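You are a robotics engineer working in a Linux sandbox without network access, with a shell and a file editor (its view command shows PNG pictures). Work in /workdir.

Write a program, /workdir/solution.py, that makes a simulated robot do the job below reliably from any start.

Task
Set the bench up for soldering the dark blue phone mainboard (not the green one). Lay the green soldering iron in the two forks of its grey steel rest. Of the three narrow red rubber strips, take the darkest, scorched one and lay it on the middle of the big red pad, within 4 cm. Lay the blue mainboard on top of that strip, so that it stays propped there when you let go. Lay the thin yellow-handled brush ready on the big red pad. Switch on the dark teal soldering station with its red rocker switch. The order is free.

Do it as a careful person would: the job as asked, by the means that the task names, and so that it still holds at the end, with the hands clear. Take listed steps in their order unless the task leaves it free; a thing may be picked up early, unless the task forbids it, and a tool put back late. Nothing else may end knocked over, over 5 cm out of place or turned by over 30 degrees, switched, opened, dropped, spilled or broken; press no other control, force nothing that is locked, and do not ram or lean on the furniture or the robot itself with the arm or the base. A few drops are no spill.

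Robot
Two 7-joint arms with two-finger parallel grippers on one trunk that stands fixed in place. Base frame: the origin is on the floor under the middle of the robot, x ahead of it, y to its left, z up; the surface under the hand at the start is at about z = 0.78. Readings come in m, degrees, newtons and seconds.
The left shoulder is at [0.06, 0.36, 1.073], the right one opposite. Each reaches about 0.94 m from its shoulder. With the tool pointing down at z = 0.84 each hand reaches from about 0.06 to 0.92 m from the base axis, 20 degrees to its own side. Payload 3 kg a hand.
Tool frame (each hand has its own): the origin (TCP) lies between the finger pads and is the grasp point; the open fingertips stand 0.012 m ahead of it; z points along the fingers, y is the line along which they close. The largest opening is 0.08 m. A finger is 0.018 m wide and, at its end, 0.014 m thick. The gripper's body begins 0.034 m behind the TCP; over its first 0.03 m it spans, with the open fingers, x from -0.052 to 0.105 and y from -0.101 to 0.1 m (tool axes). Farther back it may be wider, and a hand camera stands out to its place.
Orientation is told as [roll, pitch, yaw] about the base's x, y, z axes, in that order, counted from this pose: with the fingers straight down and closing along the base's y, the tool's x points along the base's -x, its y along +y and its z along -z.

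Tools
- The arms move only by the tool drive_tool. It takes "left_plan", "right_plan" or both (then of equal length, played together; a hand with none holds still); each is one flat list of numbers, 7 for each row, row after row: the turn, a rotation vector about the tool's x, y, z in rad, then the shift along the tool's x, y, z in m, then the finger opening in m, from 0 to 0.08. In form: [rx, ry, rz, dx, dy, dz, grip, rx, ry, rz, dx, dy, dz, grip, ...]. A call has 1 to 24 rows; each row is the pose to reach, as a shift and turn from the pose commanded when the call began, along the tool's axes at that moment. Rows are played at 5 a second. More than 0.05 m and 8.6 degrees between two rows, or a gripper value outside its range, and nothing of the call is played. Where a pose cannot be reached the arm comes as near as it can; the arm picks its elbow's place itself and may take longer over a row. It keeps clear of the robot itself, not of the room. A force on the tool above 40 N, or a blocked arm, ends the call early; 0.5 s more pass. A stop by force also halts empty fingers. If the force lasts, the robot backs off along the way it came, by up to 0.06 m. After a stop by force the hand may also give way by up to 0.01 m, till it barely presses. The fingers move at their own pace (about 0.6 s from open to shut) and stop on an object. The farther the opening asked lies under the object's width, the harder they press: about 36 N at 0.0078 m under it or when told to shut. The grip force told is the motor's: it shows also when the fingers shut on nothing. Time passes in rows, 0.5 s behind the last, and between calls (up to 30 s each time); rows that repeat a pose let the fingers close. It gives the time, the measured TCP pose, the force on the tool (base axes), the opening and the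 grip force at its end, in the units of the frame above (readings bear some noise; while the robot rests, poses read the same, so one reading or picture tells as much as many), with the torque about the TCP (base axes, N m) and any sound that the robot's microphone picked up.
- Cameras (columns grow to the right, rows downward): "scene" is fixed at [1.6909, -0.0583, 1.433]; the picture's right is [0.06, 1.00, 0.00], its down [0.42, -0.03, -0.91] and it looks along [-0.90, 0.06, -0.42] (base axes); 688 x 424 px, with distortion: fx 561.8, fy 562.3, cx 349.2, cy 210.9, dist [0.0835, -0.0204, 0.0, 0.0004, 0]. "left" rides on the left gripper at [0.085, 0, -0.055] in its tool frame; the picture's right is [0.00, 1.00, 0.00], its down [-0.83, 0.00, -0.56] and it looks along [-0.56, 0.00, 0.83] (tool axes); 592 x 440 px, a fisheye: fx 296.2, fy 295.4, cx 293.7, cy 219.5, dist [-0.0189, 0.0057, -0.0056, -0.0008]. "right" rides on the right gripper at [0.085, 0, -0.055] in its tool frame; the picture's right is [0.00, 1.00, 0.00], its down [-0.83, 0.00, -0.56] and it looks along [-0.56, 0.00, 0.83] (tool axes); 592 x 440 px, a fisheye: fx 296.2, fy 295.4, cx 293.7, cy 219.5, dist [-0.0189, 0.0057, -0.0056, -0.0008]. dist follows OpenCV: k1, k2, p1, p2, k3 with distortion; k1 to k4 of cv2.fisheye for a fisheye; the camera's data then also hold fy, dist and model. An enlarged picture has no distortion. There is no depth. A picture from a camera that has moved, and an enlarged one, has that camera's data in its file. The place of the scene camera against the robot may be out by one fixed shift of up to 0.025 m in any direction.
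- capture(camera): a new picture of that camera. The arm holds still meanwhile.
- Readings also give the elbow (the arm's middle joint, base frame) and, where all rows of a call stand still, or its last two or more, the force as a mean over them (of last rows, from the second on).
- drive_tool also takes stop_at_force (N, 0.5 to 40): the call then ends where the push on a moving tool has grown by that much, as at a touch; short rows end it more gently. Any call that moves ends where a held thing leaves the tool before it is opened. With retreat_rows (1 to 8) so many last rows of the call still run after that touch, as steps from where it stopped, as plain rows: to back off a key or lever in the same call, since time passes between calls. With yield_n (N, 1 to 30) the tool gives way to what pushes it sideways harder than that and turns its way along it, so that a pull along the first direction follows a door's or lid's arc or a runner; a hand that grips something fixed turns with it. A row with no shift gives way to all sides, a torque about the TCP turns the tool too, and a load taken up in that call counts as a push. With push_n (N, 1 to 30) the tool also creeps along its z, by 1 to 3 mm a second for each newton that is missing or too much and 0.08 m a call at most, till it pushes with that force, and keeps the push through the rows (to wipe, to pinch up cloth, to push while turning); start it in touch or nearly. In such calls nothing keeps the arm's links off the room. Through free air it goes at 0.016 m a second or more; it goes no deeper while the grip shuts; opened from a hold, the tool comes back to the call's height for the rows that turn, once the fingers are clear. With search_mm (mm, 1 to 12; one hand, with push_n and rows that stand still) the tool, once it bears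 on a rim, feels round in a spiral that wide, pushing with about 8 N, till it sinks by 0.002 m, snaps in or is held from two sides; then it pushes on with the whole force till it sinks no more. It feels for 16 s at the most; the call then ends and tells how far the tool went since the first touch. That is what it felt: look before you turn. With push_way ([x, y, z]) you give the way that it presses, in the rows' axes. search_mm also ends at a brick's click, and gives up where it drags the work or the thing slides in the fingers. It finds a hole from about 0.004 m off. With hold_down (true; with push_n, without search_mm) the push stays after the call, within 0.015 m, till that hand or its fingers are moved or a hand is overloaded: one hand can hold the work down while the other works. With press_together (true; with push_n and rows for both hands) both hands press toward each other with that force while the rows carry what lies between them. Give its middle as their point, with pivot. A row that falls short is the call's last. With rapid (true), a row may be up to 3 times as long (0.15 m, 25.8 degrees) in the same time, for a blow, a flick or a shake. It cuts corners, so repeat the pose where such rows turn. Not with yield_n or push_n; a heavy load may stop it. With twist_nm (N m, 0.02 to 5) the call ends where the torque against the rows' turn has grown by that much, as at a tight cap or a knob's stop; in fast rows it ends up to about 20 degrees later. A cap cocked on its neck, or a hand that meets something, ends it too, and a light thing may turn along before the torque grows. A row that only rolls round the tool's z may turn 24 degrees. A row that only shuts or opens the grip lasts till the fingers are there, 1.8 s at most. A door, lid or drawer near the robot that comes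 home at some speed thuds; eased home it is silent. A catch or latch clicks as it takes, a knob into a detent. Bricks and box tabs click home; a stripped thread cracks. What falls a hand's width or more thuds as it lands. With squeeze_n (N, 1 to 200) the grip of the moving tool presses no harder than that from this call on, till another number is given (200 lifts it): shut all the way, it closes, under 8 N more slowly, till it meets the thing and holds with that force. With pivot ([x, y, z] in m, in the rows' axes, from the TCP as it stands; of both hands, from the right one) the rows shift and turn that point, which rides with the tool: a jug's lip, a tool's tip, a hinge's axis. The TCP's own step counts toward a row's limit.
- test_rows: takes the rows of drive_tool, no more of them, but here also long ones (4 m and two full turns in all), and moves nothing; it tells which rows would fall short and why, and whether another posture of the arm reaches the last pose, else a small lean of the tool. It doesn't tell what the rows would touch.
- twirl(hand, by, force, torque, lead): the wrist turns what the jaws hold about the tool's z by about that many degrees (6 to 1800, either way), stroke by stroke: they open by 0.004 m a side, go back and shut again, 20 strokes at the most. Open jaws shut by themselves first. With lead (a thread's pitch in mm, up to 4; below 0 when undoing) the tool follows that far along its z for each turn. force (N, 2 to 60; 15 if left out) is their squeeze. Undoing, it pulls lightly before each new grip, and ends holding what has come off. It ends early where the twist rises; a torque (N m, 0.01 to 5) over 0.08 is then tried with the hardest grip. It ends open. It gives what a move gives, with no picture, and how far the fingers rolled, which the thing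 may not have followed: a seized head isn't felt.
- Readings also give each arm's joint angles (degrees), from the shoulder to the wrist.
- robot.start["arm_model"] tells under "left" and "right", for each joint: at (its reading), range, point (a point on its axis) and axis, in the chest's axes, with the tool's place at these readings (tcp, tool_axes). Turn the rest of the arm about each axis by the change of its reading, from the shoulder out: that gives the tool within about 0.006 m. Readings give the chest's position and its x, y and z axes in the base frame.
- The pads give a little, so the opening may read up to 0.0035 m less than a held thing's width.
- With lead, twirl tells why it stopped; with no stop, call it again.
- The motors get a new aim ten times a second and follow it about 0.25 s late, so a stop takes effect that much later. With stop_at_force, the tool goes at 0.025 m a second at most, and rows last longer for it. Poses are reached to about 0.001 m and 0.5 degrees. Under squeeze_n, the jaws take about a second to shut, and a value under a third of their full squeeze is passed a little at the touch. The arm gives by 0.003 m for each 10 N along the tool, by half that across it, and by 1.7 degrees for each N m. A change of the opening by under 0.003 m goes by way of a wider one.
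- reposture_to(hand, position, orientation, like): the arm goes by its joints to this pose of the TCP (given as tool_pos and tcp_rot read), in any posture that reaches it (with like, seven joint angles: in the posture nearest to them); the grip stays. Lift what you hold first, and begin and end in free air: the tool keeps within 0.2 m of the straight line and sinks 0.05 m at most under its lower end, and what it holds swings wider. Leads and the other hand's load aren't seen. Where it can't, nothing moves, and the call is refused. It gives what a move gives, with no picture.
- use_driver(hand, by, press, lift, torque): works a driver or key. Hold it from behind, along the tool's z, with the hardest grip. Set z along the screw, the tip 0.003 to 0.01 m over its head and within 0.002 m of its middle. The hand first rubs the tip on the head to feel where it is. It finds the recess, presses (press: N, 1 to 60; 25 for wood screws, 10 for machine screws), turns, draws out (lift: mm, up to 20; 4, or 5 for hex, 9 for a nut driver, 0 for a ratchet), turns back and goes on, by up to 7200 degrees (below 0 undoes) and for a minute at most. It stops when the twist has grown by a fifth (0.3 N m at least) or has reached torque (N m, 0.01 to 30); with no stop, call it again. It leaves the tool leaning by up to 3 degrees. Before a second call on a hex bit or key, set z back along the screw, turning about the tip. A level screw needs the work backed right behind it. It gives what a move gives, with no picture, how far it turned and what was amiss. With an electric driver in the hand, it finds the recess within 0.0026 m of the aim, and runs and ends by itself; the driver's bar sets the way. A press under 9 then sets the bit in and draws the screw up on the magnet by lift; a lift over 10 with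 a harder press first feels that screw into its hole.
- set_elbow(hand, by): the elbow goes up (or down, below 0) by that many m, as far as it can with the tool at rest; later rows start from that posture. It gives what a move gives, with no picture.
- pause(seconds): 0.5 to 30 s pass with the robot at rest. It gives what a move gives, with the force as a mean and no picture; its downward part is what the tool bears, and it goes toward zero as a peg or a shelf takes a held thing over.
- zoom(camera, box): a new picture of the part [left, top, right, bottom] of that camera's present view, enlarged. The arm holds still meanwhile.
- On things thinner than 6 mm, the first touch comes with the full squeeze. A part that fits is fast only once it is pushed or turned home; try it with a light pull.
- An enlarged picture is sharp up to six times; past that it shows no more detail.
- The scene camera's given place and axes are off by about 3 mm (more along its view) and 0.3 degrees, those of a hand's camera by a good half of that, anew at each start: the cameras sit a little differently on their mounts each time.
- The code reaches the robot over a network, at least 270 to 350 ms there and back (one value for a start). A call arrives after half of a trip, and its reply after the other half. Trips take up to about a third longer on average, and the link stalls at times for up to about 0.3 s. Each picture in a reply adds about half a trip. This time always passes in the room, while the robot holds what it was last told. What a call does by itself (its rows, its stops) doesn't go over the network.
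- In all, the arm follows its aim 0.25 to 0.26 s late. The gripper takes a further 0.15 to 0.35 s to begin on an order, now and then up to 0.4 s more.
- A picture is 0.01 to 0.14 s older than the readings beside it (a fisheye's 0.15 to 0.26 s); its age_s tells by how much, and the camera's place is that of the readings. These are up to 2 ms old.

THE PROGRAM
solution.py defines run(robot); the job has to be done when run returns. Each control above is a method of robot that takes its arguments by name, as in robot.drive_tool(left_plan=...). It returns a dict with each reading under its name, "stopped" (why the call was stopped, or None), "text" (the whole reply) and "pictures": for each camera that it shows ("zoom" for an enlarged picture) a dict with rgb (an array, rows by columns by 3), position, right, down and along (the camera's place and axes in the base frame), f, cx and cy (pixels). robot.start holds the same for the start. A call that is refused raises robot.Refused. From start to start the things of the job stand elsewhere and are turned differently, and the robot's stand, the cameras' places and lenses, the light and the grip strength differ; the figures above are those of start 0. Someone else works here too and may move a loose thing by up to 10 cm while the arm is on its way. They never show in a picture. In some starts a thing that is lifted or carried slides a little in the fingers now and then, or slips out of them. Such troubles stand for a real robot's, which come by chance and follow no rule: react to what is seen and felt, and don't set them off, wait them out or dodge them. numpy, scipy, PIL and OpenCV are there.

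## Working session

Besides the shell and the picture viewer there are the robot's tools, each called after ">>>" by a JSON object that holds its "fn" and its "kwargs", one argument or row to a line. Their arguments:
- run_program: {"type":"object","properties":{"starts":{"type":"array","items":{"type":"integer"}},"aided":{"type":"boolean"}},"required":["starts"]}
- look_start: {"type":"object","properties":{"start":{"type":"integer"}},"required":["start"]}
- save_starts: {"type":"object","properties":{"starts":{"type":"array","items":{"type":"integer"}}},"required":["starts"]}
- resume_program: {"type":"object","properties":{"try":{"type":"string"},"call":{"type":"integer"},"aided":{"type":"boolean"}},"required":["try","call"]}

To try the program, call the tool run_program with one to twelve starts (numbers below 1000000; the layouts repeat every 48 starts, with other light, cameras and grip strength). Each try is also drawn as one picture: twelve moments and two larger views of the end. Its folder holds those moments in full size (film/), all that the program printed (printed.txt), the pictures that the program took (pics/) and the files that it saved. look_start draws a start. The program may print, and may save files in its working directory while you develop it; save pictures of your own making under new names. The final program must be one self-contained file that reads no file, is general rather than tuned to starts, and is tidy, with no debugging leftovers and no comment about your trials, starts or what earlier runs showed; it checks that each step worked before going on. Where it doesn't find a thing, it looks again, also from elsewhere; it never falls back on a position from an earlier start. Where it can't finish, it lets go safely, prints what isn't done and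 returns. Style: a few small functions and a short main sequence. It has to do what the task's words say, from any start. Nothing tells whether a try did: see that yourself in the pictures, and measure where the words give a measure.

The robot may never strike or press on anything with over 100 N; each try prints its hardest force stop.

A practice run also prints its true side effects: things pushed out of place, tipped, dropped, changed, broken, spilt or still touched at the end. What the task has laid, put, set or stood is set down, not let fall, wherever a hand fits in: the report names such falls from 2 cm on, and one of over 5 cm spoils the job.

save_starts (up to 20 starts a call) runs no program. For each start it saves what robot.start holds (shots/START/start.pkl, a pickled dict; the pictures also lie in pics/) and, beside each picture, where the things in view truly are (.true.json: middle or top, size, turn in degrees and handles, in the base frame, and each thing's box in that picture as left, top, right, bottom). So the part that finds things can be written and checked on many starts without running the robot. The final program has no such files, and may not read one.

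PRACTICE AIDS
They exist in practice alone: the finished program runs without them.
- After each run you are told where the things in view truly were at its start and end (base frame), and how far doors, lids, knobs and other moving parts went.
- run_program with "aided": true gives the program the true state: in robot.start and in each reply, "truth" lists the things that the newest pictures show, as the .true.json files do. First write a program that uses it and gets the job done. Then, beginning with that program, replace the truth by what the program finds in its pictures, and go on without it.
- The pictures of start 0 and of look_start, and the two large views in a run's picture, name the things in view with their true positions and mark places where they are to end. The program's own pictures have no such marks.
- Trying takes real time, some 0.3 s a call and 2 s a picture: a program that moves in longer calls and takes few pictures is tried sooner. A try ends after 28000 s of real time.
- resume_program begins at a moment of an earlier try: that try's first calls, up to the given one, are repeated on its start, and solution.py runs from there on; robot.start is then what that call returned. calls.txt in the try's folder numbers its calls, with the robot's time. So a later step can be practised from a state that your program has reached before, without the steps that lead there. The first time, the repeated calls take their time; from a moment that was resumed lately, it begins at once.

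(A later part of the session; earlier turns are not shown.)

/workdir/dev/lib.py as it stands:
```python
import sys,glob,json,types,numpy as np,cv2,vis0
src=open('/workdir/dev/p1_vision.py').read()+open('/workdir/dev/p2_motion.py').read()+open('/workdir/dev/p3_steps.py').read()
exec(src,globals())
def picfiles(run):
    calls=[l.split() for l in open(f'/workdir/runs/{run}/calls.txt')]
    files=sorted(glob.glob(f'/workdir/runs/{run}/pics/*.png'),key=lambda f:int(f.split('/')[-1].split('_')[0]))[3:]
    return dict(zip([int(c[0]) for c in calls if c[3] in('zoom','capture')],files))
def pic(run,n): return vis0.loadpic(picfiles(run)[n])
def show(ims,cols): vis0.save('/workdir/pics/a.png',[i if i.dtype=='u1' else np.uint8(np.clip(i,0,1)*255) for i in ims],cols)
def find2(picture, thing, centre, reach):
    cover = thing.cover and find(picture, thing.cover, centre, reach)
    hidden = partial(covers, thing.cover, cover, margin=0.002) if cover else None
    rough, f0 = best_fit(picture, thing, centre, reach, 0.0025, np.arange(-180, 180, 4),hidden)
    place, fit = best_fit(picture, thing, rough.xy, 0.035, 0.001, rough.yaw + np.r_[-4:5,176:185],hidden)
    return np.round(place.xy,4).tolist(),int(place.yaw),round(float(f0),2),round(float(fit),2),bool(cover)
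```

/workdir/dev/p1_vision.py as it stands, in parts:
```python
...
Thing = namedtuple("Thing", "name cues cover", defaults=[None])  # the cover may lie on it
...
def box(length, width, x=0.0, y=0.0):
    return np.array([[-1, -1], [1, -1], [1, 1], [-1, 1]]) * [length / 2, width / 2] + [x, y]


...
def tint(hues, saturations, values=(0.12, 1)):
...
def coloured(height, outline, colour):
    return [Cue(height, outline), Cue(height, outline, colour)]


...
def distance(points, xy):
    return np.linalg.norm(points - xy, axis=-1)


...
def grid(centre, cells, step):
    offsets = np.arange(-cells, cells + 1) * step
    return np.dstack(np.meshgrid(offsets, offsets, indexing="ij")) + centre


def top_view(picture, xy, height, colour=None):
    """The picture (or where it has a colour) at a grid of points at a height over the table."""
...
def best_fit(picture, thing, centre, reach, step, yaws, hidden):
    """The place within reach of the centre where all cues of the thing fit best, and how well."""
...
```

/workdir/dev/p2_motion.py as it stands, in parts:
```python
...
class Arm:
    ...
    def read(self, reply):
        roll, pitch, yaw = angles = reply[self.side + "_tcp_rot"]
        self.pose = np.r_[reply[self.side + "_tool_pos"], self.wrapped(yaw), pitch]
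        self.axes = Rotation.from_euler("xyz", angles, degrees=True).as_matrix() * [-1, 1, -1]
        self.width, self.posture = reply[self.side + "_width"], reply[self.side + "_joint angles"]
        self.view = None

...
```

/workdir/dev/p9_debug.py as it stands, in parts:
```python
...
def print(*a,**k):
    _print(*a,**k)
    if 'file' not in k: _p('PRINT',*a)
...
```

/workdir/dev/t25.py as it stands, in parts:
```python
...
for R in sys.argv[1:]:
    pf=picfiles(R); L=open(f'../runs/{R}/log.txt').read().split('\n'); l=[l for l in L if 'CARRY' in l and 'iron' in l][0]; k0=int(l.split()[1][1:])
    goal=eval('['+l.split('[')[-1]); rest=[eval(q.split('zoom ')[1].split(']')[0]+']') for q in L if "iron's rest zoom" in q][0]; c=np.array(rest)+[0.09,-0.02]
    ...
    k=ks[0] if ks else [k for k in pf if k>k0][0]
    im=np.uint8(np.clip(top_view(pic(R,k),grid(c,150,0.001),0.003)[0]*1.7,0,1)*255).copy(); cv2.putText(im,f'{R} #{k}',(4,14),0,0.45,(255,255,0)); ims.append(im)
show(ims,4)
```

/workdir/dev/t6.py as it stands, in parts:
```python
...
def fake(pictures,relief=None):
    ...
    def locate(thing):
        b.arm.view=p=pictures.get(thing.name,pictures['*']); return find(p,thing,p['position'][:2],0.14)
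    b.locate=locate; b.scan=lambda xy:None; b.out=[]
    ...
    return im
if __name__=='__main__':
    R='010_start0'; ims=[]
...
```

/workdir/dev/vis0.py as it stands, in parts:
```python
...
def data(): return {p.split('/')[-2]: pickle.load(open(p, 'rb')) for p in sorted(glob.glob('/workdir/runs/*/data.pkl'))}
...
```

View /workdir/pics/a.png

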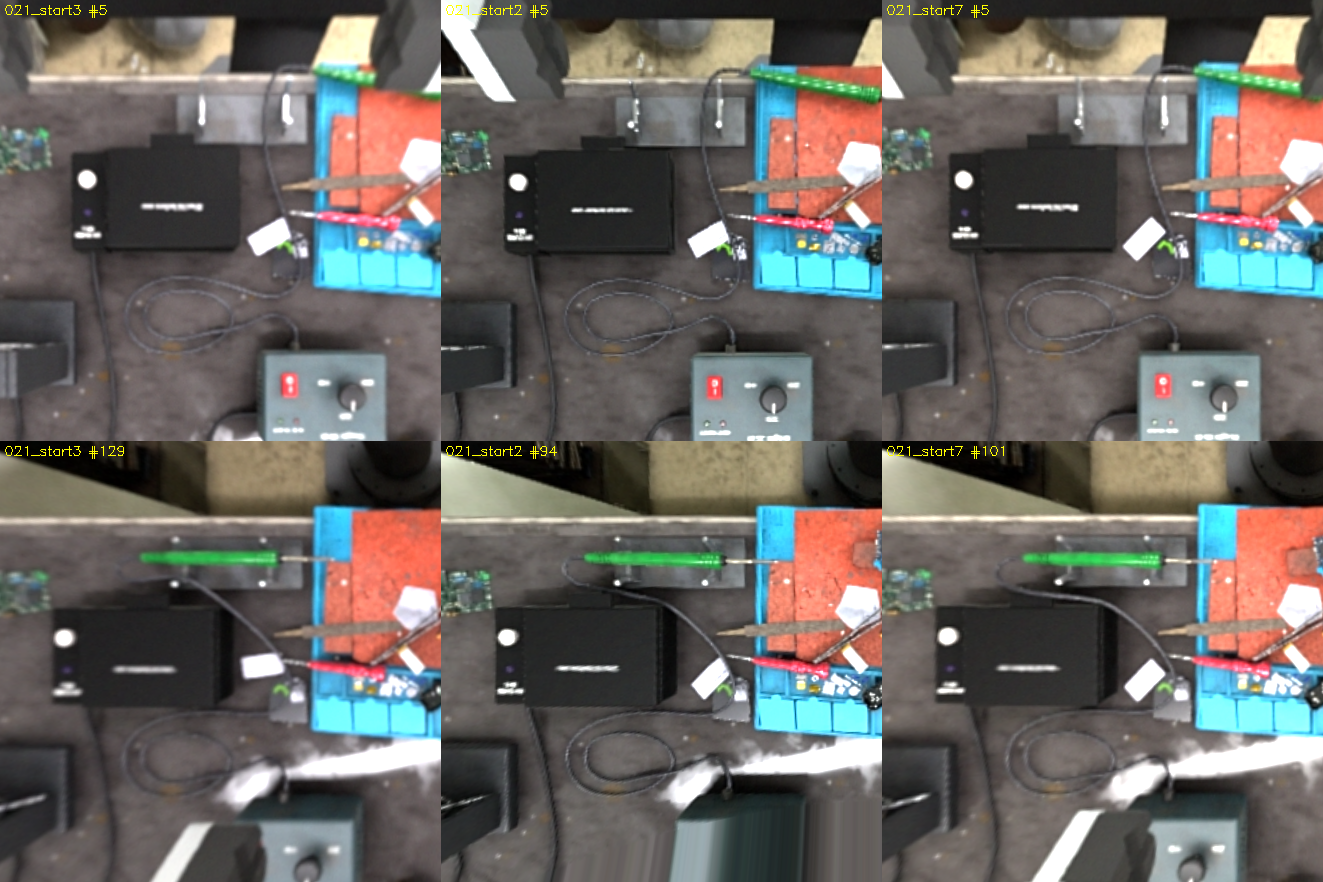

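```bash
cd /workdir && python - <<'E'
import json,glob,collections
c=collections.Counter()
for f in glob.glob('shots/*/pics/*.true.json')+glob.glob('shots/*/*.true.json'):
    d=json.load(open(f)); d=d if isinstance(d,list) else d.get('things',d)
    for t in d: c[t['name']]+=1
print(c)
E
grep -n "CARRY.*iron" runs/0{16,18,21}_*/log.txt | cut -c1-200
```

```text
Counter({'soldering iron': 60, 'iron rest': 60, 'scorched rubber block': 60, 'red soldering pad': 60, 'blue phone mainboard': 60, 'yellow flux brush': 60, 'soldering station switch': 60, 'tan supply lead': 42, 'flux jar lid': 39, 'beige supply lead': 36, 'white supply lead': 33, 'charger switch': 27, 'broken display piece': 27, 'fan rotor': 27, 'solder mask jar lid': 27, 'curing box lid': 21, 'black jack adapter': 18, 'temperature dial': 18, 'flux jar': 18, 'red supply lead': 15, 'long rubber block': 15, 'curing box button': 15, 'soldering iron cord': 15, 'board brush': 15, 'camera bracket': 15, 'UV curing box': 12, 'large shield can': 12, 'fume fan': 12, 'white earbud': 9, 'earbud cell': 9, 'curing box cord': 9, 'earbud case lid': 6, 'square lithium cell': 6, 'taped sensor': 6, 'paper warranty label': 6, 'soldering station': 3, 'alcohol dispenser': 3, 'red mask brush': 3, 'fume fan switch': 3, 'fume fan cord': 3, 'fume fan plug': 3, 'soldering station plug': 3, 'curing box plug': 3, 'soldering station cord': 3, 'earpiece speaker': 3})
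runs/016_start0/log.txt:17:  74.1 #29 CARRY left soldering iron 2.52 ((0.0, 0.0), 0, 0, 0, 0.012) [0.318, -0.059, 0.8, -101.0, 0.0] [0.347, -0.204, 0.816, -90.0, 0.0]
runs/016_start1/log.txt:17:  72.2 #29 CARRY left soldering iron 2.12 ((0.0, 0.0), 0, 0, 0, 0.012) [0.368, -0.059, 0.8, -101.0, 0.0] [0.398, -0.204, 0.816, -90.0, 0.0]
runs/016_start11/log.txt:17:  70.9 #29 CARRY left soldering iron 6.56 ((0.02, 0.0), 0, 0, 0, 0.012) [0.263, -0.08, 0.8, -102.0, 0.0] [0.296, -0.225, 0.816, -90.0, 0.0]
runs/016_start13/log.txt:17:  75.6 #29 CARRY left soldering iron 0.65 ((0.02, 0.0), 0, 0, 0, 0.012) [0.365, -0.079, 0.8, -101.0, 0.0] [0.398, -0.224, 0.816, -90.0, 0.0]
runs/016_start3/log.txt:17:  71.3 #29 CARRY left soldering iron 2.49 ((0.01, 0.0), 0, 0, 0, 0.012) [0.315, 0.029, 0.8, -102.0, 0.0] [0.348, -0.114, 0.816, -90.0, 0.0]
runs/016_start5/log.txt:17:  73.5 #29 CARRY left soldering iron 0.57 ((0.015, 0.0), 0, 0, 0, 0.012) [0.364, -0.074, 0.8, -101.0, 0.0] [0.396, -0.219, 0.816, -90.0, 0.0]
runs/018_start10/log.txt:17:  77.2 #29 CARRY left soldering iron 5.61 ((0.015, 0.0), 0, 0, 0, 0, 0.012) [0.364, -0.124, 0.8, -101.0, 0.0] [0.395, -0.27, 0.816, -90.0, 0.0]
runs/018_start11/log.txt:17:  75.8 #29 CARRY left soldering iron 7.40 ((0.02, 0.0), 0, 0, 0, 0, 0.012) [0.263, -0.08, 0.8, -102.0, 0.0] [0.296, -0.224, 0.816, -90.0, 0.0]
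runs/018_start15/log.txt:17:  77.4 #29 CARRY left soldering iron 6.03 ((0.02, 0.0), 0, 0, 0, 0, 0.012) [0.314, -0.081, 0.8, -101.0, 0.0] [0.347, -0.226, 0.816, -90.0, 0.0]
runs/018_start2/log.txt:17:  80.9 #29 CARRY left soldering iron 0.70 ((0.02, 0.0), 0, 0, 0, 0, 0.012) [0.312, -0.081, 0.8, -101.0, 0.0] [0.346, -0.226, 0.816, -90.0, 0.0]
runs/018_start3/log.txt:17:  77.2 #29 CARRY left soldering iron 7.60 ((0.02, 0.0), 0, 0, 0, 0, 0.012) [0.314, 0.02, 0.8, -101.0, 0.0] [0.347, -0.125, 0.816, -90.0, 0.0]
runs/018_start4/log.txt:17:  78.5 #29 CARRY left soldering iron 8.58 ((0.02, 0.0), 0, 0, 0, 0, 0.012) [0.312, -0.081, 0.8, -102.0, 0.0] [0.347, -0.225, 0.816, -90.0, 0.0]
runs/018_start4/log.txt:26: 108.6 #42 CARRY left soldering iron 8.72 ((0.0, 0.0), 0, 0, 0, 0, 0.012) [0.314, -0.062, 0.8, -101.0, 0.0] [0.347, -0.204, 0.816, -90.0, 0.0]
runs/018_start6/log.txt:17:  77.2 #29 CARRY left soldering iron 0.70 ((0.02, 0.0), 0, 0, 0, 0, 0.012) [0.314, -0.08, 0.8, -101.0, 0.0] [0.347, -0.226, 0.816, -90.0, 0.0]
runs/018_start9/log.txt:17:  79.5 #29 CARRY left soldering iron 2.12 ((0.0, 0.0), 0, 0, 0, 0, 0.012) [0.319, -0.059, 0.8, -101.0, 0.0] [0.348, -0.204, 0.816, -90.0, 0.0]
runs/021_start12/log.txt:30:  76.7 #30 CARRY left soldering iron 6.65 ((0.0, 0.0), 0, 0, 0, 0.0, 0.012) [0.368, -0.061, 0.8, -101.0, 0.0] [0.396, -0.206, 0.816, -89.0, 0.0]
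runs/021_start14/log.txt:30:  73.9 #30 CARRY left soldering iron 2.32 ((0.0, 0.0), 0, 0, 0, 0.0, 0.012) [0.367, -0.062, 0.8, -102.0, 0.0] [0.396, -0.206, 0.816, -91.0, 0.0]
runs/021_start2/log.txt:30:  79.0 #30 CARRY left soldering iron 5.39 ((0.02, 0.0), 0, 0, 0, 0.0, 0.012) [0.312, -0.081, 0.8, -101.0, 0.0] [0.345, -0.225, 0.816, -91.0, 0.0]
runs/021_start3/log.txt:30:  74.8 #30 CARRY left soldering iron 2.32 ((0.0, 0.0), 0, 0, 0, 0.0, 0.012) [0.318, 0.04, 0.8, -101.0, 0.0] [0.347, -0.105, 0.816, -90.0, 0.0]
runs/021_start4/log.txt:30:  75.7 #30 CARRY left soldering iron 4.30 ((0.02, 0.0), 0, 0, 0, 0.0, 0.012) [0.314, -0.079, 0.8, -101.0, 0.0] [0.346, -0.224, 0.816, -89.0, 0.0]
runs/021_start6/log.txt:30:  75.8 #30 CARRY left soldering iron 0.70 ((0.02, 0.0), 0, 0, 0, 0.0, 0.012) [0.314, -0.082, 0.8, -101.0, 0.0] [0.347, -0.226, 0.816, -89.0, 0.0]
runs/021_start7/log.txt:30:  78.7 #30 CARRY left soldering iron 13.62 ((0.0, 0.0), 0, 0, 0, 0.0, 0.012) [0.318, -0.01, 0.8, -101.0, 0.0] [0.347, -0.155, 0.816, -91.0, 0.0]
runs/021_start8/log.txt:30:  75.4 #30 CARRY left soldering iron 2.60 ((0.005, 0.0), 0, 0, 0, 0.0, 0.012) [0.368, -0.114, 0.8, -101.0, 0.0] [0.398, -0.26, 0.816, -89.0, 0.0]
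```

```bash
cd /workdir && python - <<'E'
import json,glob
for f in sorted(glob.glob('shots/*/pics/*.true.json')):
    d=json.load(open(f)); d=d if isinstance(d,list) else d.get('things',d)
    for t in d:
        if 'warranty' in t['name'] or t['name']=='soldering iron cord': print(f,t)
E
cd dev && cat > t27.py <<'E'
from t6 import *
import sys
white=tint((0,360),(0,0.2),(0.6,1))
TAG=Thing('tag',coloured(0.001,box(0.036,0.02),white))
def tag_track(R):
    pf=picfiles(R); L=open(f'../runs/{R}/log.txt').read().split('\n'); l=[l for l in L if 'CARRY' in l and 'iron' in l][0]; k0=int(l.split()[1][1:])
    goal=eval('['+l.split('[')[-1]); spot=eval(l.split('((')[1].split(')')[0])[0]; c=np.array(goal[:2])+[0.116,0.025+spot]; out=[]
    for k in pf:
        js=json.load(open(pf[k].replace('.png','.json')))
        if distance(np.array(js['position'][:2]),c)>(0.12 if 'zoom' in pf[k] else 0.25): continue
        pl,f=best_fit(pic(R,k),TAG,c,0.03,0.001,np.arange(0,180,2),None)
        if f>0.5: out.append(f"{'*' if k>k0 else ''}{k}:{pl.yaw}({(pl.xy[0]-c[0])*1000:.0f},{(pl.xy[1]-c[1])*1000:.0f})")
    print(R,spot,' '.join(out))
if __name__=='__main__':
    for R in sys.argv[1:]: tag_track(R)
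E
python t27.py $(cd ../runs; ls -d 016_* 018_* 021_* 022_*)
```

```text
shots/12/pics/000_left.true.json {'name': 'soldering iron cord', 'centre': [0.548, -0.223, 0.784], 'corners': [[0.621, -0.155, 0.794], [0.353, -0.134, 0.793], [0.354, -0.171, 0.79], [0.615, -0.313, 0.782]], 'top_z': 0.794, 'box': [-24, -1, 77, 164]}
shots/12/pics/000_left.true.json {'name': 'paper warranty label', 'centre': [0.513, -0.18, 0.783], 'corners': [[0.531, -0.194, 0.781], [0.514, -0.158, 0.784], [0.496, -0.167, 0.784], [0.513, -0.202, 0.78]], 'top_z': 0.785, 'own_corners': [[0.496, -0.167, 0.784], [0.513, -0.202, 0.78], [0.531, -0.194, 0.781], [0.514, -0.158, 0.784]], 'lies_open': 1.0, 'box': [10, 74, 27, 101]}
shots/12/pics/000_right.true.json {'name': 'soldering iron cord', 'centre': [0.548, -0.223, 0.784], 'corners': [[0.621, -0.155, 0.794], [0.353, -0.134, 0.793], [0.354, -0.171, 0.79], [0.615, -0.313, 0.782]], 'top_z': 0.794, 'box': [226, -32, 413, 186]}
shots/12/pics/000_right.true.json {'name': 'paper warranty label', 'centre': [0.513, -0.18, 0.783], 'corners': [[0.531, -0.194, 0.781], [0.514, -0.158, 0.784], [0.496, -0.167, 0.784], [0.513, -0.202, 0.78]], 'top_z': 0.785, 'own_corners': [[0.496, -0.167, 0.784], [0.513, -0.202, 0.78], [0.531, -0.194, 0.781], [0.514, -0.158, 0.784]], 'lies_open': 1.0, 'box': [321, 84, 358, 113]}
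shots/12/pics/000_scene.true.json {'name': 'soldering iron cord', 'centre': [0.548, -0.223, 0.784], 'corners': [[0.621, -0.155, 0.794], [0.353, -0.134, 0.793], [0.354, -0.171, 0.79], [0.615, -0.313, 0.782]], 'top_z': 0.794, 'box': [327, 319, 548, 412]}
shots/12/pics/000_scene.true.json {'name': 'paper warranty label', 'centre': [0.513, -0.18, 0.783], 'corners': [[0.531, -0.194, 0.781], [0.514, -0.158, 0.784], [0.496, -0.167, 0.784], [0.513, -0.202, 0.78]], 'top_z': 0.785, 'own_corners': [[0.496, -0.167, 0.784], [0.513, -0.202, 0.78], [0.531, -0.194, 0.781], [0.514, -0.158, 0.784]], 'lies_open': 1.0}
shots/15/pics/000_left.true.json {'name': 'soldering iron cord', 'centre': [0.498, -0.223, 0.784], 'corners': [[0.571, -0.155, 0.794], [0.303, -0.134, 0.793], [0.304, -0.171, 0.79], [0.565, -0.313, 0.782]], 'top_z': 0.794, 'box': [21, -83, 167, 113]}
shots/15/pics/000_left.true.json {'name': 'paper warranty label', 'centre': [0.45, -0.181, 0.783], 'corners': [[0.462, -0.162, 0.784], [0.442, -0.161, 0.784], [0.439, -0.2, 0.78], [0.459, -0.202, 0.78]], 'top_z': 0.784, 'own_corners': [[0.442, -0.161, 0.784], [0.439, -0.2, 0.78], [0.459, -0.202, 0.78], [0.462, -0.162, 0.784]], 'lies_open': 1.0, 'box': [75, 10, 100, 32]}
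shots/15/pics/000_right.true.json {'name': 'soldering iron cord', 'centre': [0.498, -0.223, 0.784], 'corners': [[0.571, -0.155, 0.794], [0.303, -0.134, 0.793], [0.304, -0.171, 0.79], [0.565, -0.313, 0.782]], 'top_z': 0.794, 'box': [245, -33, 405, 153]}
shots/15/pics/000_right.true.json {'name': 'paper warranty label', 'centre': [0.45, -0.181, 0.783], 'corners': [[0.462, -0.162, 0.784], [0.442, -0.161, 0.784], [0.439, -0.2, 0.78], [0.459, -0.202, 0.78]], 'top_z': 0.784, 'own_corners': [[0.442, -0.161, 0.784], [0.439, -0.2, 0.78], [0.459, -0.202, 0.78], [0.462, -0.162, 0.784]], 'lies_open': 1.0, 'box': [327, 59, 356, 76]}
shots/15/pics/000_scene.true.json {'name': 'soldering iron cord', 'centre': [0.498, -0.223, 0.784], 'corners': [[0.571, -0.155, 0.794], [0.303, -0.134, 0.793], [0.304, -0.171, 0.79], [0.565, -0.313, 0.782]], 'top_z': 0.794, 'box': [171, 234, 316, 268]}
shots/15/pics/000_scene.true.json {'name': 'paper warranty label', 'centre': [0.45, -0.181, 0.783], 'corners': [[0.462, -0.162, 0.784], [0.442, -0.161, 0.784], [0.439, -0.2, 0.78], [0.459, -0.202, 0.78]], 'top_z': 0.784, 'own_corners': [[0.442, -0.161, 0.784], [0.439, -0.2, 0.78], [0.459, -0.202, 0.78], [0.462, -0.162, 0.784]], 'lies_open': 1.0, 'box': [248, 253, 268, 258]}
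shots/5/pics/000_left.true.json {'name': 'soldering iron cord', 'centre': [0.548, -0.223, 0.784], 'corners': [[0.621, -0.155, 0.794], [0.353, -0.134, 0.793], [0.354, -0.171, 0.79], [0.615, -0.313, 0.782]], 'top_z': 0.794, 'box': [44, 38, 126, 198]}
shots/5/pics/000_right.true.json {'name': 'soldering iron cord', 'centre': [0.548, -0.223, 0.784], 'corners': [[0.621, -0.155, 0.794], [0.353, -0.134, 0.793], [0.354, -0.171, 0.79], [0.615, -0.313, 0.782]], 'top_z': 0.794, 'box': [228, -59, 401, 135]}
shots/5/pics/000_scene.true.json {'name': 'soldering iron cord', 'centre': [0.548, -0.223, 0.784], 'corners': [[0.621, -0.155, 0.794], [0.353, -0.134, 0.793], [0.354, -0.171, 0.79], [0.615, -0.313, 0.782]], 'top_z': 0.794, 'box': [229, 169, 332, 209]}
shots/8/pics/000_left.true.json {'name': 'soldering iron cord', 'centre': [0.548, -0.273, 0.784], 'corners': [[0.621, -0.205, 0.794], [0.353, -0.184, 0.793], [0.354, -0.221, 0.79], [0.615, -0.363, 0.782]], 'top_z': 0.794, 'box': [14, -33, 138, 167]}
shots/8/pics/000_right.true.json {'name': 'soldering iron cord', 'centre': [0.548, -0.273, 0.784], 'corners': [[0.621, -0.205, 0.794], [0.353, -0.184, 0.793], [0.354, -0.221, 0.79], [0.615, -0.363, 0.782]], 'top_z': 0.794, 'box': [260, -31, 434, 169]}
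shots/8/pics/000_scene.true.json {'name': 'soldering iron cord', 'centre': [0.548, -0.273, 0.784], 'corners': [[0.621, -0.205, 0.794], [0.353, -0.184, 0.793], [0.354, -0.221, 0.79], [0.615, -0.363, 0.782]], 'top_z': 0.794, 'box': [103, 281, 242, 413]}
shots/9/pics/000_left.true.json {'name': 'soldering iron cord', 'centre': [0.498, -0.223, 0.784], 'corners': [[0.571, -0.155, 0.794], [0.303, -0.134, 0.793], [0.304, -0.171, 0.79], [0.565, -0.313, 0.782]], 'top_z': 0.794, 'box': [-26, -75, 127, 139]}
shots/9/pics/000_right.true.json {'name': 'soldering iron cord', 'centre': [0.498, -0.223, 0.784], 'corners': [[0.571, -0.155, 0.794], [0.303, -0.134, 0.793], [0.304, -0.171, 0.79], [0.565, -0.313, 0.782]], 'top_z': 0.794, 'box': [228, -23, 386, 167]}
shots/9/pics/000_scene.true.json {'name': 'soldering iron cord', 'centre': [0.498, -0.223, 0.784], 'corners': [[0.571, -0.155, 0.794], [0.303, -0.134, 0.793], [0.304, -0.171, 0.79], [0.565, -0.313, 0.782]], 'top_z': 0.794, 'box': [256, 191, 356, 209]}
016_start0 0.0 4:120(-2,3) 6:118(-2,3) 8:118(-1,3) 10:118(-2,3)
016_start1 0.0 4:124(-3,3) 6:124(-3,2) 8:124(-1,2) 10:124(-1,1) *43:124(-1,2) *148:124(-1,1)
016_start11 0.02 4:88(-17,-6) 6:88(-17,-6) 8:88(-17,-7) 10:88(-17,-7) 27:88(-16,-9) *48:86(-17,-9) *53:88(-18,-9) *58:88(-18,-9) *63:88(-17,-9) *68:88(-18,-9) *73:88(-18,-9) *267:88(-16,-9)
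016_start13 0.02 4:132(9,4) 6:132(9,4) 8:132(8,4) 10:132(8,4) 27:132(4,5) *43:176(-10,0) *171:178(-11,-3)
016_start3 0.01 4:118(-1,4) 6:118(-1,4) 8:118(-1,3) 10:118(-1,3) 27:116(3,2) *43:108(-5,-1) *242:148(-18,-12) *244:152(-18,-13) *248:146(-18,-12) *252:152(-19,-12) *257:152(-21,-10) *278:148(-22,-10) *280:146(-23,-9) *294:152(-18,-13) *305:148(-18,-11) *307:146(-18,-12) *311:146(-18,-12) *320:152(-21,-10) *337:148(-22,-10) *364:148(-18,-11) *514:146(-19,-14) *518:152(-19,-13) *522:152(-20,-13) *527:152(-21,-10) *550:152(-23,-9) *554:146(-23,-9) *560:152(-19,-13) *564:152(-18,-13) *575:148(-19,-11) *577:152(-18,-12) *581:146(-18,-12) *585:152(-20,-11) *590:152(-21,-10) *634:148(-18,-11) *636:152(-18,-12) *640:146(-18,-12) *644:152(-19,-12) *649:152(-21,-10) *666:148(-22,-10) *678:152(-19,-13) *693:148(-18,-11) *695:146(-18,-12) *699:146(-18,-12) *703:152(-19,-12) *708:152(-21,-10) *737:152(-19,-13)
016_start5 0.015 4:138(0,-1) 6:138(0,0) 8:132(0,0) 10:132(0,0) 27:138(-5,2) *43:138(-1,1) *148:138(-2,0)
018_start10 0.015 4:118(2,2) 6:118(2,1) 8:118(4,1) 27:116(3,5) *88:124(2,3) *90:124(3,3)
018_start11 0.02 4:88(-17,-7) 6:88(-17,-7) 8:88(-17,-7) 10:88(-17,-7) 27:88(-16,-10) *43:88(-17,-10) *111:88(-17,-11) *113:88(-17,-10) *140:88(-17,-11) *142:88(-17,-11) *176:88(-16,-10)
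018_start15 0.02 4:88(-14,-1) 6:88(-13,-1) 8:88(-13,-1) 10:88(-13,-1) *43:84(-13,-2) *92:108(-13,0) *94:108(-13,0)
018_start2 0.02 4:118(2,3) 6:118(1,3) 8:118(2,3) 10:118(2,3) 27:116(0,4) *90:112(-14,12) *92:112(-15,12)
018_start3 0.02 4:118(0,4) 6:118(0,4) 8:118(0,4) 10:118(0,4) 27:116(5,2) *43:118(0,0) *173:118(-1,4) *175:118(-1,4) *205:120(3,2) *207:118(3,3)
018_start4 0.02 4:132(-2,1) 6:132(-2,1) 8:132(-3,2) 10:132(-3,2) 27:138(-3,-1) *40:138(-5,-3) *55:138(-5,-3) *57:132(-5,-1) *62:138(-5,0) *206:132(-4,2) *208:132(-4,2) *231:132(-3,2) *233:132(-3,3) *250:138(-3,-1) *252:132(-2,0) *275:138(-3,-1) *277:138(-2,-1) *300:132(-3,-1) *302:132(-3,0) *325:132(-4,2) *327:132(-4,3) *351:132(-2,-1) *353:132(-2,0) *375:132(-2,-1) *377:132(-2,0) *406:138(-2,-1) *498:132(-3,2) *500:132(-3,3) *524:132(-2,-1) *526:138(-3,-1) *551:132(-2,-1) *553:132(-3,-1) *576:132(-4,2) *578:132(-4,3) *602:138(-3,-1) *604:138(-2,-1) *628:132(-4,2) *630:132(-4,3) *653:138(-3,-1) *655:132(-3,-1) *679:132(-4,2) *681:132(-4,3) *700:132(-5,-3) *706:132(-4,2) *708:132(-4,3) *731:132(-4,3) *733:132(-4,2) *756:132(-4,2) *758:132(-4,3) *781:138(-4,2) *783:132(-4,3) *806:138(-4,2) *808:132(-4,2) *831:132(-4,2) *833:132(-4,3) *856:132(-3,2) *858:132(-3,3) *881:132(-4,2) *883:132(-3,3)
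018_start6 0.02 4:132(-1,1) 6:132(0,1) 8:132(0,2) 10:130(1,1) 27:132(-3,-3) *43:132(-6,0) *47:132(-5,-4) *51:132(-3,-5) *55:132(-2,-5) *59:132(-2,-6) *166:132(0,2) *168:132(0,2) *204:132(-1,-4) *208:132(-2,-5) *212:132(-1,-5) *216:132(-2,-6) *235:132(-3,-3) *237:132(-4,-4) *241:132(-3,-5) *245:132(-2,-5) *249:132(-2,-6)
018_start9 0.0 4:118(2,4) 6:118(2,4) 8:118(4,3) 10:118(4,2) 27:116(1,2) *43:124(2,7) *91:124(4,4) *93:124(5,3) *125:124(2,3)
021_start12 0.0 5:118(4,0) 7:118(4,1) 9:118(4,1) 11:118(5,1) 28:114(-1,0) *44:116(1,3) *92:118(-1,0) *94:118(-1,0) *139:116(1,2)
021_start14 0.0 5:138(-3,0) 7:138(-3,0) 9:132(-4,1) 11:132(-4,1) 28:138(-2,1) *107:138(-3,2) *109:138(-3,2) *154:138(-5,3)
021_start2 0.02 5:118(2,2) 7:118(3,2) 9:118(3,2) 11:118(3,2) *44:134(1,5) *94:132(2,4) *96:132(2,4) *133:132(-1,5)
021_start3 0.0 5:118(0,4) 7:118(0,4) 9:118(0,4) 11:118(0,4) *44:98(-15,-5) *129:98(-12,-4) *131:98(-12,-4) *167:98(-12,-3)
021_start4 0.02 5:132(0,0) 7:132(-1,0) 9:132(-2,1) 11:132(-2,1) 28:138(-2,-3) *44:138(-4,-3) *109:132(-2,-2) *111:132(-2,-1)
021_start6 0.02 5:132(-1,1) 7:132(-1,1) 9:130(0,2) 11:128(0,2) 28:132(-3,-3) *168:132(0,2) *170:132(0,2) *217:132(-4,-3)
021_start7 0.0 5:138(2,-3) 7:138(2,-3) 9:132(2,-3) 11:132(2,-3) 28:132(3,-2) *101:132(3,-4) *103:132(3,-4) *136:132(3,-2)
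021_start8 0.005 5:126(-1,0) 7:126(-1,-1) 9:126(0,-1) 28:124(3,3) *44:124(1,0) *103:126(2,0) *105:126(2,0) *153:126(3,3)
022_start0 0.01 4:118(3,1) 6:118(4,0) 15:118(-1,3)
022_start48 0.0 4:118(1,1) 6:120(1,1) 15:118(2,3)
```

```bash
cd /workdir/dev && python - <<'E'
from t6 import *
ims=[]
for R,ks in (('016_start13',(27,43)),('021_start3',(11,44)),('021_start12',(28,44)),('022_start48',(15,))):
    L=open(f'../runs/{R}/log.txt').read().split('\n'); l=[l for l in L if 'CARRY' in l and 'iron' in l][0]
    goal=eval('['+l.split('[')[-1]); spot=eval(l.split('((')[1].split(')')[0])[0]; c=np.array(goal[:2])+[0.09,0.025+spot]
    for k in ks:
        im=np.uint8(np.clip(top_view(pic(R,k),grid(c,170,0.0005),0.003)[0]*1.7,0,1)*255).copy(); cv2.putText(im,f'{R} #{k}',(4,14),0,0.45,(255,255,0)); ims.append(im)
show(ims,4)
E
grep -l "warranty" ../runs/*/* 2>/dev/null | head; cat ../runs/022_start48/printed.txt | head
```

```text
../runs/002_start0/out.pkl
../runs/003_start0/printed.txt
../runs/008_start1/data.pkl
../runs/008_start11/data.pkl
../runs/008_start3/data.pkl
../runs/008_start4/data.pkl
```

View /workdir/pics/a.png

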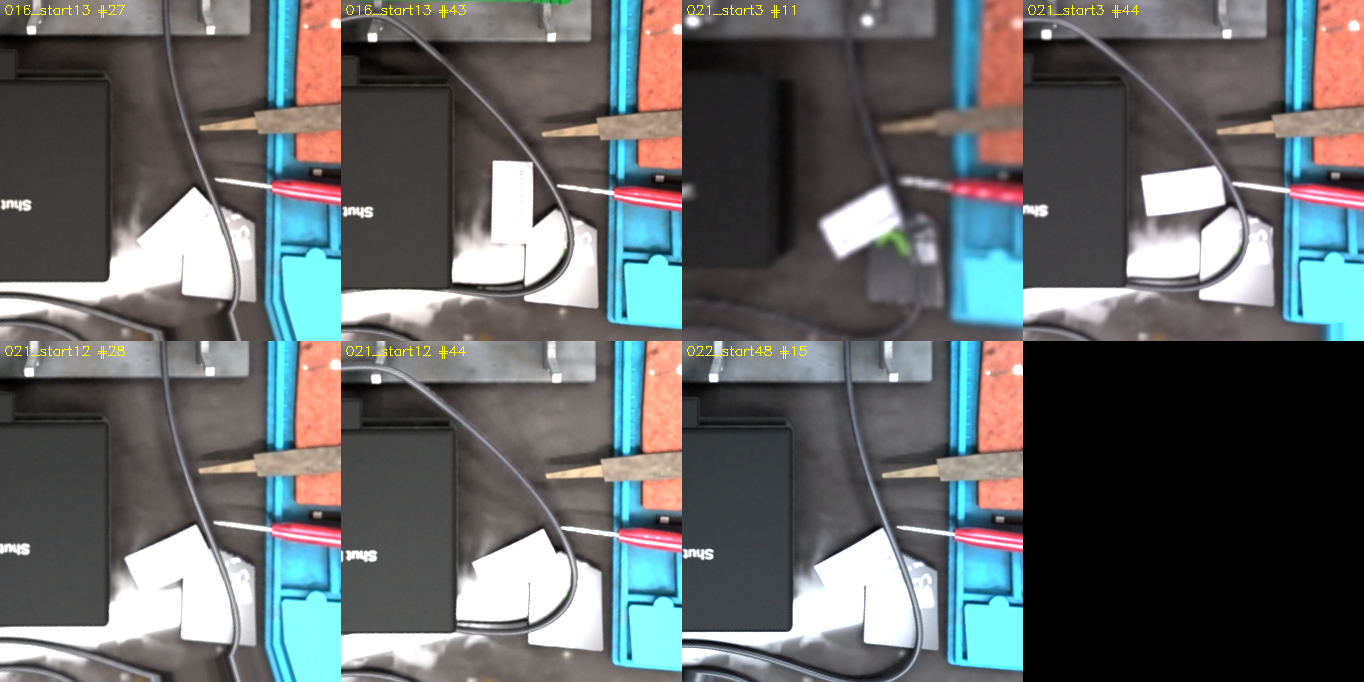

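```bash
cd /workdir && grep -o "{[^{]*warranty[^}]*}" runs/003_start0/printed.txt | head -4; grep -n warranty runs/003_start0/printed.txt | cut -c1-400 | head; python - <<'E'
import pickle
d=pickle.load(open('runs/008_start1/data.pkl','rb'))
for k,v in d.items():
    for t in v.get('truth',[]) if isinstance(v,dict) else []:
        if 'warranty' in t['name']: print(k,t)
E
```

```text
{'name': 'paper warranty label', 'centre': [0.464, -0.177, 0.783], 'corners': [[0.482, -0.189, 0.782], [0.462, -0.155, 0.784], [0.445, -0.165, 0.784], [0.465, -0.199, 0.781]], 'top_z': 0.785, 'own_corners': [[0.445, -0.165, 0.784], [0.465, -0.199, 0.781], [0.482, -0.189, 0.782], [0.462, -0.155, 0.784]], 'lies_open': 1.0}
41:{'name': 'paper warranty label', 'centre': [0.464, -0.177, 0.783], 'corners': [[0.482, -0.189, 0.782], [0.462, -0.155, 0.784], [0.445, -0.165, 0.784], [0.465, -0.199, 0.781]], 'top_z': 0.785, 'own_corners': [[0.445, -0.165, 0.784], [0.465, -0.199, 0.781], [0.482, -0.189, 0.782], [0.462, -0.155, 0.784]], 'lies_open': 1.0}Traceback (most recent call last):
  File "<stdin>", line 5, in <module>
TypeError: string indices must be integers, not 'str'
```

```bash
cd /workdir && python - <<'E'
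import pickle
def walk(o,path=''):
    if isinstance(o,dict):
        if isinstance(o.get('name'),str):
            if 'warranty' in o['name']: print(path,o)
            return
        for k,v in o.items(): walk(v,path+'/'+str(k))
    elif isinstance(o,(list,tuple)):
        for v in o: walk(v,path)
for f in ['runs/008_start1/data.pkl','runs/008_start3/data.pkl','runs/002_start0/out.pkl']:
    walk(pickle.load(open(f,'rb')),f)
E
cat runs/022_start48/log.txt | sed -n 20,40p | cut -c1-200; tail -5 runs/022_start48/log.txt | cut -c1-300; sed -n '/^# ---- dev only/,$p' runs/022_start48/solution.py | tail -45
```

```text
runs/008_start1/data.pkl/truth/paper warranty label {'name': 'paper warranty label', 'centre': [0.513, -0.177, 0.783], 'corners': [[0.532, -0.188, 0.782], [0.51, -0.155, 0.784], [0.493, -0.167, 0.784], [0.516, -0.199, 0.781]], 'top_z': 0.785, 'own_corners': [[0.493, -0.167, 0.784], [0.516, -0.199, 0.781], [0.532, -0.188, 0.782], [0.51, -0.155, 0.784]], 'lies_open': 1.0}
runs/008_start1/data.pkl/rest/truth/paper warranty label {'name': 'paper warranty label', 'centre': [0.513, -0.177, 0.783], 'corners': [[0.532, -0.188, 0.782], [0.51, -0.155, 0.784], [0.493, -0.167, 0.784], [0.516, -0.199, 0.781]], 'top_z': 0.785, 'own_corners': [[0.493, -0.167, 0.784], [0.516, -0.199, 0.781], [0.532, -0.188, 0.782], [0.51, -0.155, 0.784]], 'lies_open': 1.0}
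runs/008_start3/data.pkl/truth/paper warranty label {'name': 'paper warranty label', 'centre': [0.464, -0.076, 0.783], 'corners': [[0.482, -0.089, 0.782], [0.463, -0.054, 0.784], [0.445, -0.064, 0.784], [0.465, -0.099, 0.781]], 'top_z': 0.785, 'own_corners': [[0.445, -0.064, 0.784], [0.465, -0.099, 0.781], [0.482, -0.089, 0.782], [0.463, -0.054, 0.784]], 'lies_open': 1.0}
runs/008_start3/data.pkl/rest/truth/paper warranty label {'name': 'paper warranty label', 'centre': [0.464, -0.076, 0.783], 'corners': [[0.482, -0.089, 0.782], [0.463, -0.054, 0.784], [0.445, -0.064, 0.784], [0.465, -0.099, 0.781]], 'top_z': 0.785, 'own_corners': [[0.445, -0.064, 0.784], [0.465, -0.099, 0.781], [0.482, -0.089, 0.782], [0.463, -0.054, 0.784]], 'lies_open': 1.0}
runs/002_start0/out.pkl/r/truth {'name': 'paper warranty label', 'centre': [0.464, -0.177, 0.783], 'corners': [[0.482, -0.189, 0.782], [0.462, -0.155, 0.784], [0.445, -0.165, 0.784], [0.465, -0.199, 0.781]], 'top_z': 0.785, 'own_corners': [[0.445, -0.165, 0.784], [0.465, -0.199, 0.781], [0.482, -0.189, 0.782], [0.462, -0.155, 0.784]], 'lies_open': 1.0}
runs/002_start0/out.pkl/rz/truth {'name': 'paper warranty label', 'centre': [0.464, -0.177, 0.783], 'corners': [[0.482, -0.189, 0.782], [0.462, -0.155, 0.784], [0.445, -0.165, 0.784], [0.465, -0.199, 0.781]], 'top_z': 0.785, 'own_corners': [[0.445, -0.165, 0.784], [0.465, -0.199, 0.781], [0.482, -0.189, 0.782], [0.462, -0.155, 0.784]], 'lies_open': 1.0}
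runs/002_start0/out.pkl/sz/truth {'name': 'paper warranty label', 'centre': [0.464, -0.177, 0.783], 'corners': [[0.482, -0.189, 0.782], [0.462, -0.155, 0.784], [0.445, -0.165, 0.784], [0.465, -0.199, 0.781]], 'top_z': 0.785, 'own_corners': [[0.445, -0.165, 0.784], [0.465, -0.199, 0.781], [0.482, -0.189, 0.782], [0.462, -0.155, 0.784]], 'lies_open': 1.0}
  49.2 #16   at left [0.26, -0.05, 1.01, -195.1, 19.9] [40.0, -18.0, 27.0, 150.0, -13.0, 34.0, -117.0]
  49.2 #17   fit soldering iron zoom [0.3175, -0.061] -101 0.78  err [-1.0, -1.2] truth [[0.321, -0.047, 0.795], -101.0, 6]
  49.2 #17 CARRY left soldering iron 0.35 ((0.0, 0.0), 0, 0, 0, 0.0, 0.012) [0.318, -0.061, 0.8, -101.0, 0.0] [0.346, -0.206, 0.816, -91.0, 0.0]
  57.4 #19   at left [0.32, -0.06, 0.83, -100.9, -0.4] [32.0, 18.0, 24.0, 138.0, -17.0, 25.0, -30.0]
  61.4 #21 touch [0.3176, -0.0616, 0.8002, -101.0, 0.3] off [0.1, -0.6, 0.2]
  64.1 #22 jaws 0 0.0112
  65.5 #23 jaws 0 0.011
  69.2 #24   at left [0.35, -0.21, 0.84, -91.3, -0.3] [43.0, 35.0, 21.0, 108.0, -19.0, 40.0, -16.0]
  72.8 #26 touch [0.3462, -0.2057, 0.8164, -90.8, 0.1] off [0.2, 0.3, 0.4]
  75.3 #28 jaws 0.021 0.0207
  81.0 #30   at left [0.35, 0.03, 1.01, -89.9, 19.9] [31.0, -6.0, 22.0, 133.0, -11.0, 69.0, -32.0]
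  81.0 #31   fit blue mainboard zoom [0.351, 0.0975] 21 0.74  err [0.0, -0.5] truth [[0.351, 0.098, 0.79], 22.0, 0]
  86.7 #32   at left [0.36, 0.1, 0.82, -159.1, 0.1] [39.0, 8.0, 2.0, 156.0, -1.0, 16.0, -117.0]
  90.4 #34 touch [0.3576, 0.1001, 0.8004, -159.1, -0.1] off [0.1, 0.1, 0.4]
  91.8 #35 jaws 0 0.0426
  93.3 #36 jaws 0 0.0422
 101.6 #40 touch [0.3483, 0.0511, 0.8012, -180.2, 0.1] off [0.3, 0.1, 1.2]
 104.6 #42 jaws 0.0514 0.0515
 109.5 #44   at left [0.28, 0.05, 1.01, -179.6, 19.8] [39.0, -32.0, 22.0, 162.0, -8.0, 38.0, -114.0]
 109.5 #45   fit blue mainboard zoom [0.341, 0.051] 0 0.73  err [-0.0, -1.0] truth [[0.341, 0.052, 0.79], 1.0, 0]
 109.5 #45 RESULT (7, 0) 180 dz 0.4 w 42.2 41.4 down 1.2 off [0.0, 0.0] 0
 558.0 #266 touch [0.3416, 0.0639, 0.8024, -90.0, -0.1] off [-0.9, 0.4, -0.6]
 565.8 #269   at left [0.34, 0.0, 1.01, -90.1, 19.6] [6.0, -4.0, 50.0, 129.0, -9.0, 70.0, -30.0]
 565.8 #270   fit blue mainboard zoom [0.3435, 0.076] -1 0.73  err [0.5, -1.0] truth [[0.343, 0.077, 0.79], 0.0, 0]
 565.8 #270 RESULT drag 8 0.8024 [1.0, 12.5] 0
 565.8 #270 real 1073.9751434326172 cpu 45.58199764 {'drive_tool': 974, 'zoom': 46, 'capture': 5}
_run=run; _Bench=Bench.__init__
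def _init(s,robot): _Bench(s,robot); _T['bench']=s
Bench.__init__=_init
_print=print
def print(*a,**k):
    _print(*a,**k)
    if 'file' not in k: _p('PRINT',*a)
def run(robot):
    t0=_time.time()
    try: _run(_Spy(robot))
    finally: np.save('relief.npy',np.float16(_T['bench'].relief.heights-TABLE)); _p('real',_time.time()-t0,'cpu',_time.process_time(),{k:round(_T.get(k,0)) for k in('drive_tool','zoom','capture')})
_wrap(Bench,'plan_on_pad',lambda r,s,thing,*a:_p('  plan',thing.name,'%.2f'%r.cost,tuple(r.grip)[1:]))

def _test(robot):
    bench = Bench(robot); arm = bench.arm
    bench.spare.park(); pic = bench.scan((0.40, 0.0))
    for t in (PAD, STRIP, BOARD, IRON, REST): bench.hints[t.name] = find(pic, t, (0.40, 0.0), 0.28).xy
    iron_on_rest(bench)
    home = Place(bench.pad.xy + [-0.03, 0.035], 0)
    G = [((7, 0), 180, 44)] + [((x, 0), 180, 44) for x in (-24, -20, -16, -12, -8, -4, 0, 14, 18, 22)] + [((0, y), 90, 63) for y in (-12, -8, -4, 12, 15)]
    for spot, turn, w in G:
        try:
            board = bench.locate(BOARD)
            best = min((Grip(0, np.array(spot) / 1000, t, 0, 0, 0, w / 1000) for t in (turn, turn + 180)), key=lambda g: abs(arm.wrapped(board.yaw + g.turn) + 110))
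            start = bench.pose_for(board, best, PAD_TOP); goal = bench.pose_for(home, best, PAD_TOP)
            arm.opening = w / 1000 + 0.008
            arm.travel(at_height(start, start[2] + 0.02)); arm.touch(start); dz = arm.pose[2] - start[2]
            arm.grasp(15); w0 = arm.width
            arm.lift(0.03); up = at_height(goal, goal[2] + 0.03)
            arm.follow(line(arm.pose, up + [0.03, 0, 0, 20, 0], 0.02) + line(up + [0.03, 0, 0, 20, 0], up, 0.02)); w1 = arm.width
            arm.touch(goal); dz2 = arm.pose[2] - goal[2]
            bench.hints[BOARD.name] = home.xy
            arm.let_go(arm.width + 0.01)
            after = bench.locate(BOARD)
            _p('RESULT', spot, turn, 'dz %.1f w %.1f %.1f down %.1f' % (dz * 1e3, w0 * 1e3, w1 * 1e3, dz2 * 1e3), 'off', _f((after.xy - home.xy) * 1e3, 1), (after.yaw + 180) % 360 - 180)
        except bench.troubles as e:
            _p('RESULT', spot, turn, 'FAIL', str(e)[:70], arm.width); bench.recover()
    for force in (3, 8):
        board = bench.locate(BOARD)
        top = np.r_[board.xy, PAD_TOP + TIP + 0.003, -90, 0]; arm.opening = 0
        arm.travel(at_height(top, top[2] + 0.025)); arm.touch(top, 2); z = arm.pose[2]
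        arm.follow([arm.pose] * 3 + line(arm.pose, arm.pose + [0, 0.02, 0, 0, 0], 0.003), push_n=force); arm.lift(0.03)
        after = bench.locate(BOARD)
        _p('RESULT drag', force, z, _f((after.xy - board.xy) * 1e3, 1), after.yaw - board.yaw)
_run = _test
```

```bash
cd /workdir && python - <<'E'
import cv2,glob,numpy as np
fs=sorted(glob.glob('runs/022_start48/film/*.png')); ims=[cv2.imread(f) for f in fs]; print(ims[0].shape)
cv2.imwrite('pics/a.png',np.hstack([ims[0],ims[-1]]))
E
```

```text
(400, 640, 3)
```

View /workdir/pics/a.png

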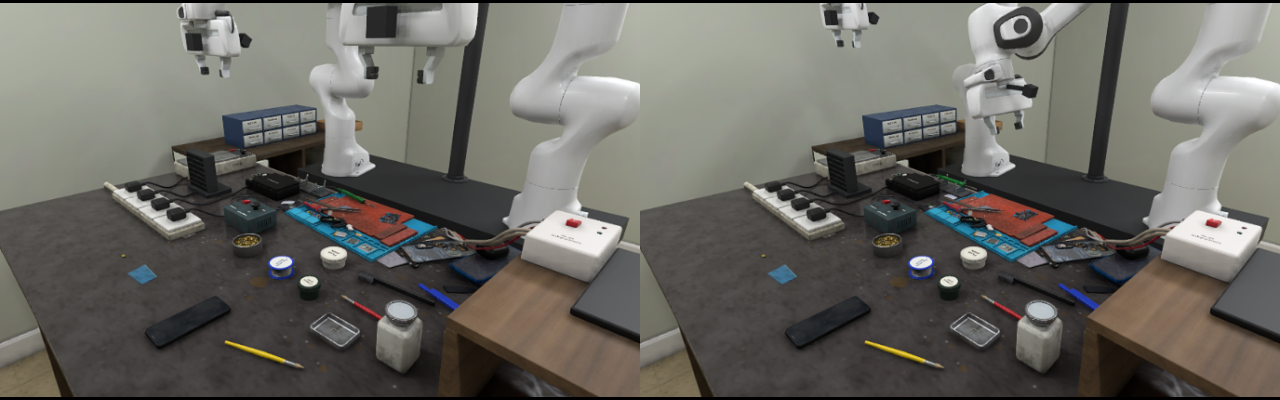

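```bash
cd /workdir && python - <<'E'
import cv2,glob,numpy as np
fs=sorted(glob.glob('runs/022_start48/film/*.png')); ims=[cv2.resize(np.uint8(np.clip(cv2.imread(f)[180:225,255:320]*1.6,0,255)),None,fx=5,fy=5,interpolation=cv2.INTER_CUBIC) for f in fs]
for i,f in zip(ims,fs): cv2.putText(i,f.split('/')[-1],(4,14),0,0.45,(0,255,255))
cv2.imwrite('pics/a.png',np.vstack([np.hstack(ims[i:i+4]) for i in (0,4,8)]))
E
```

```text
(no output)
```

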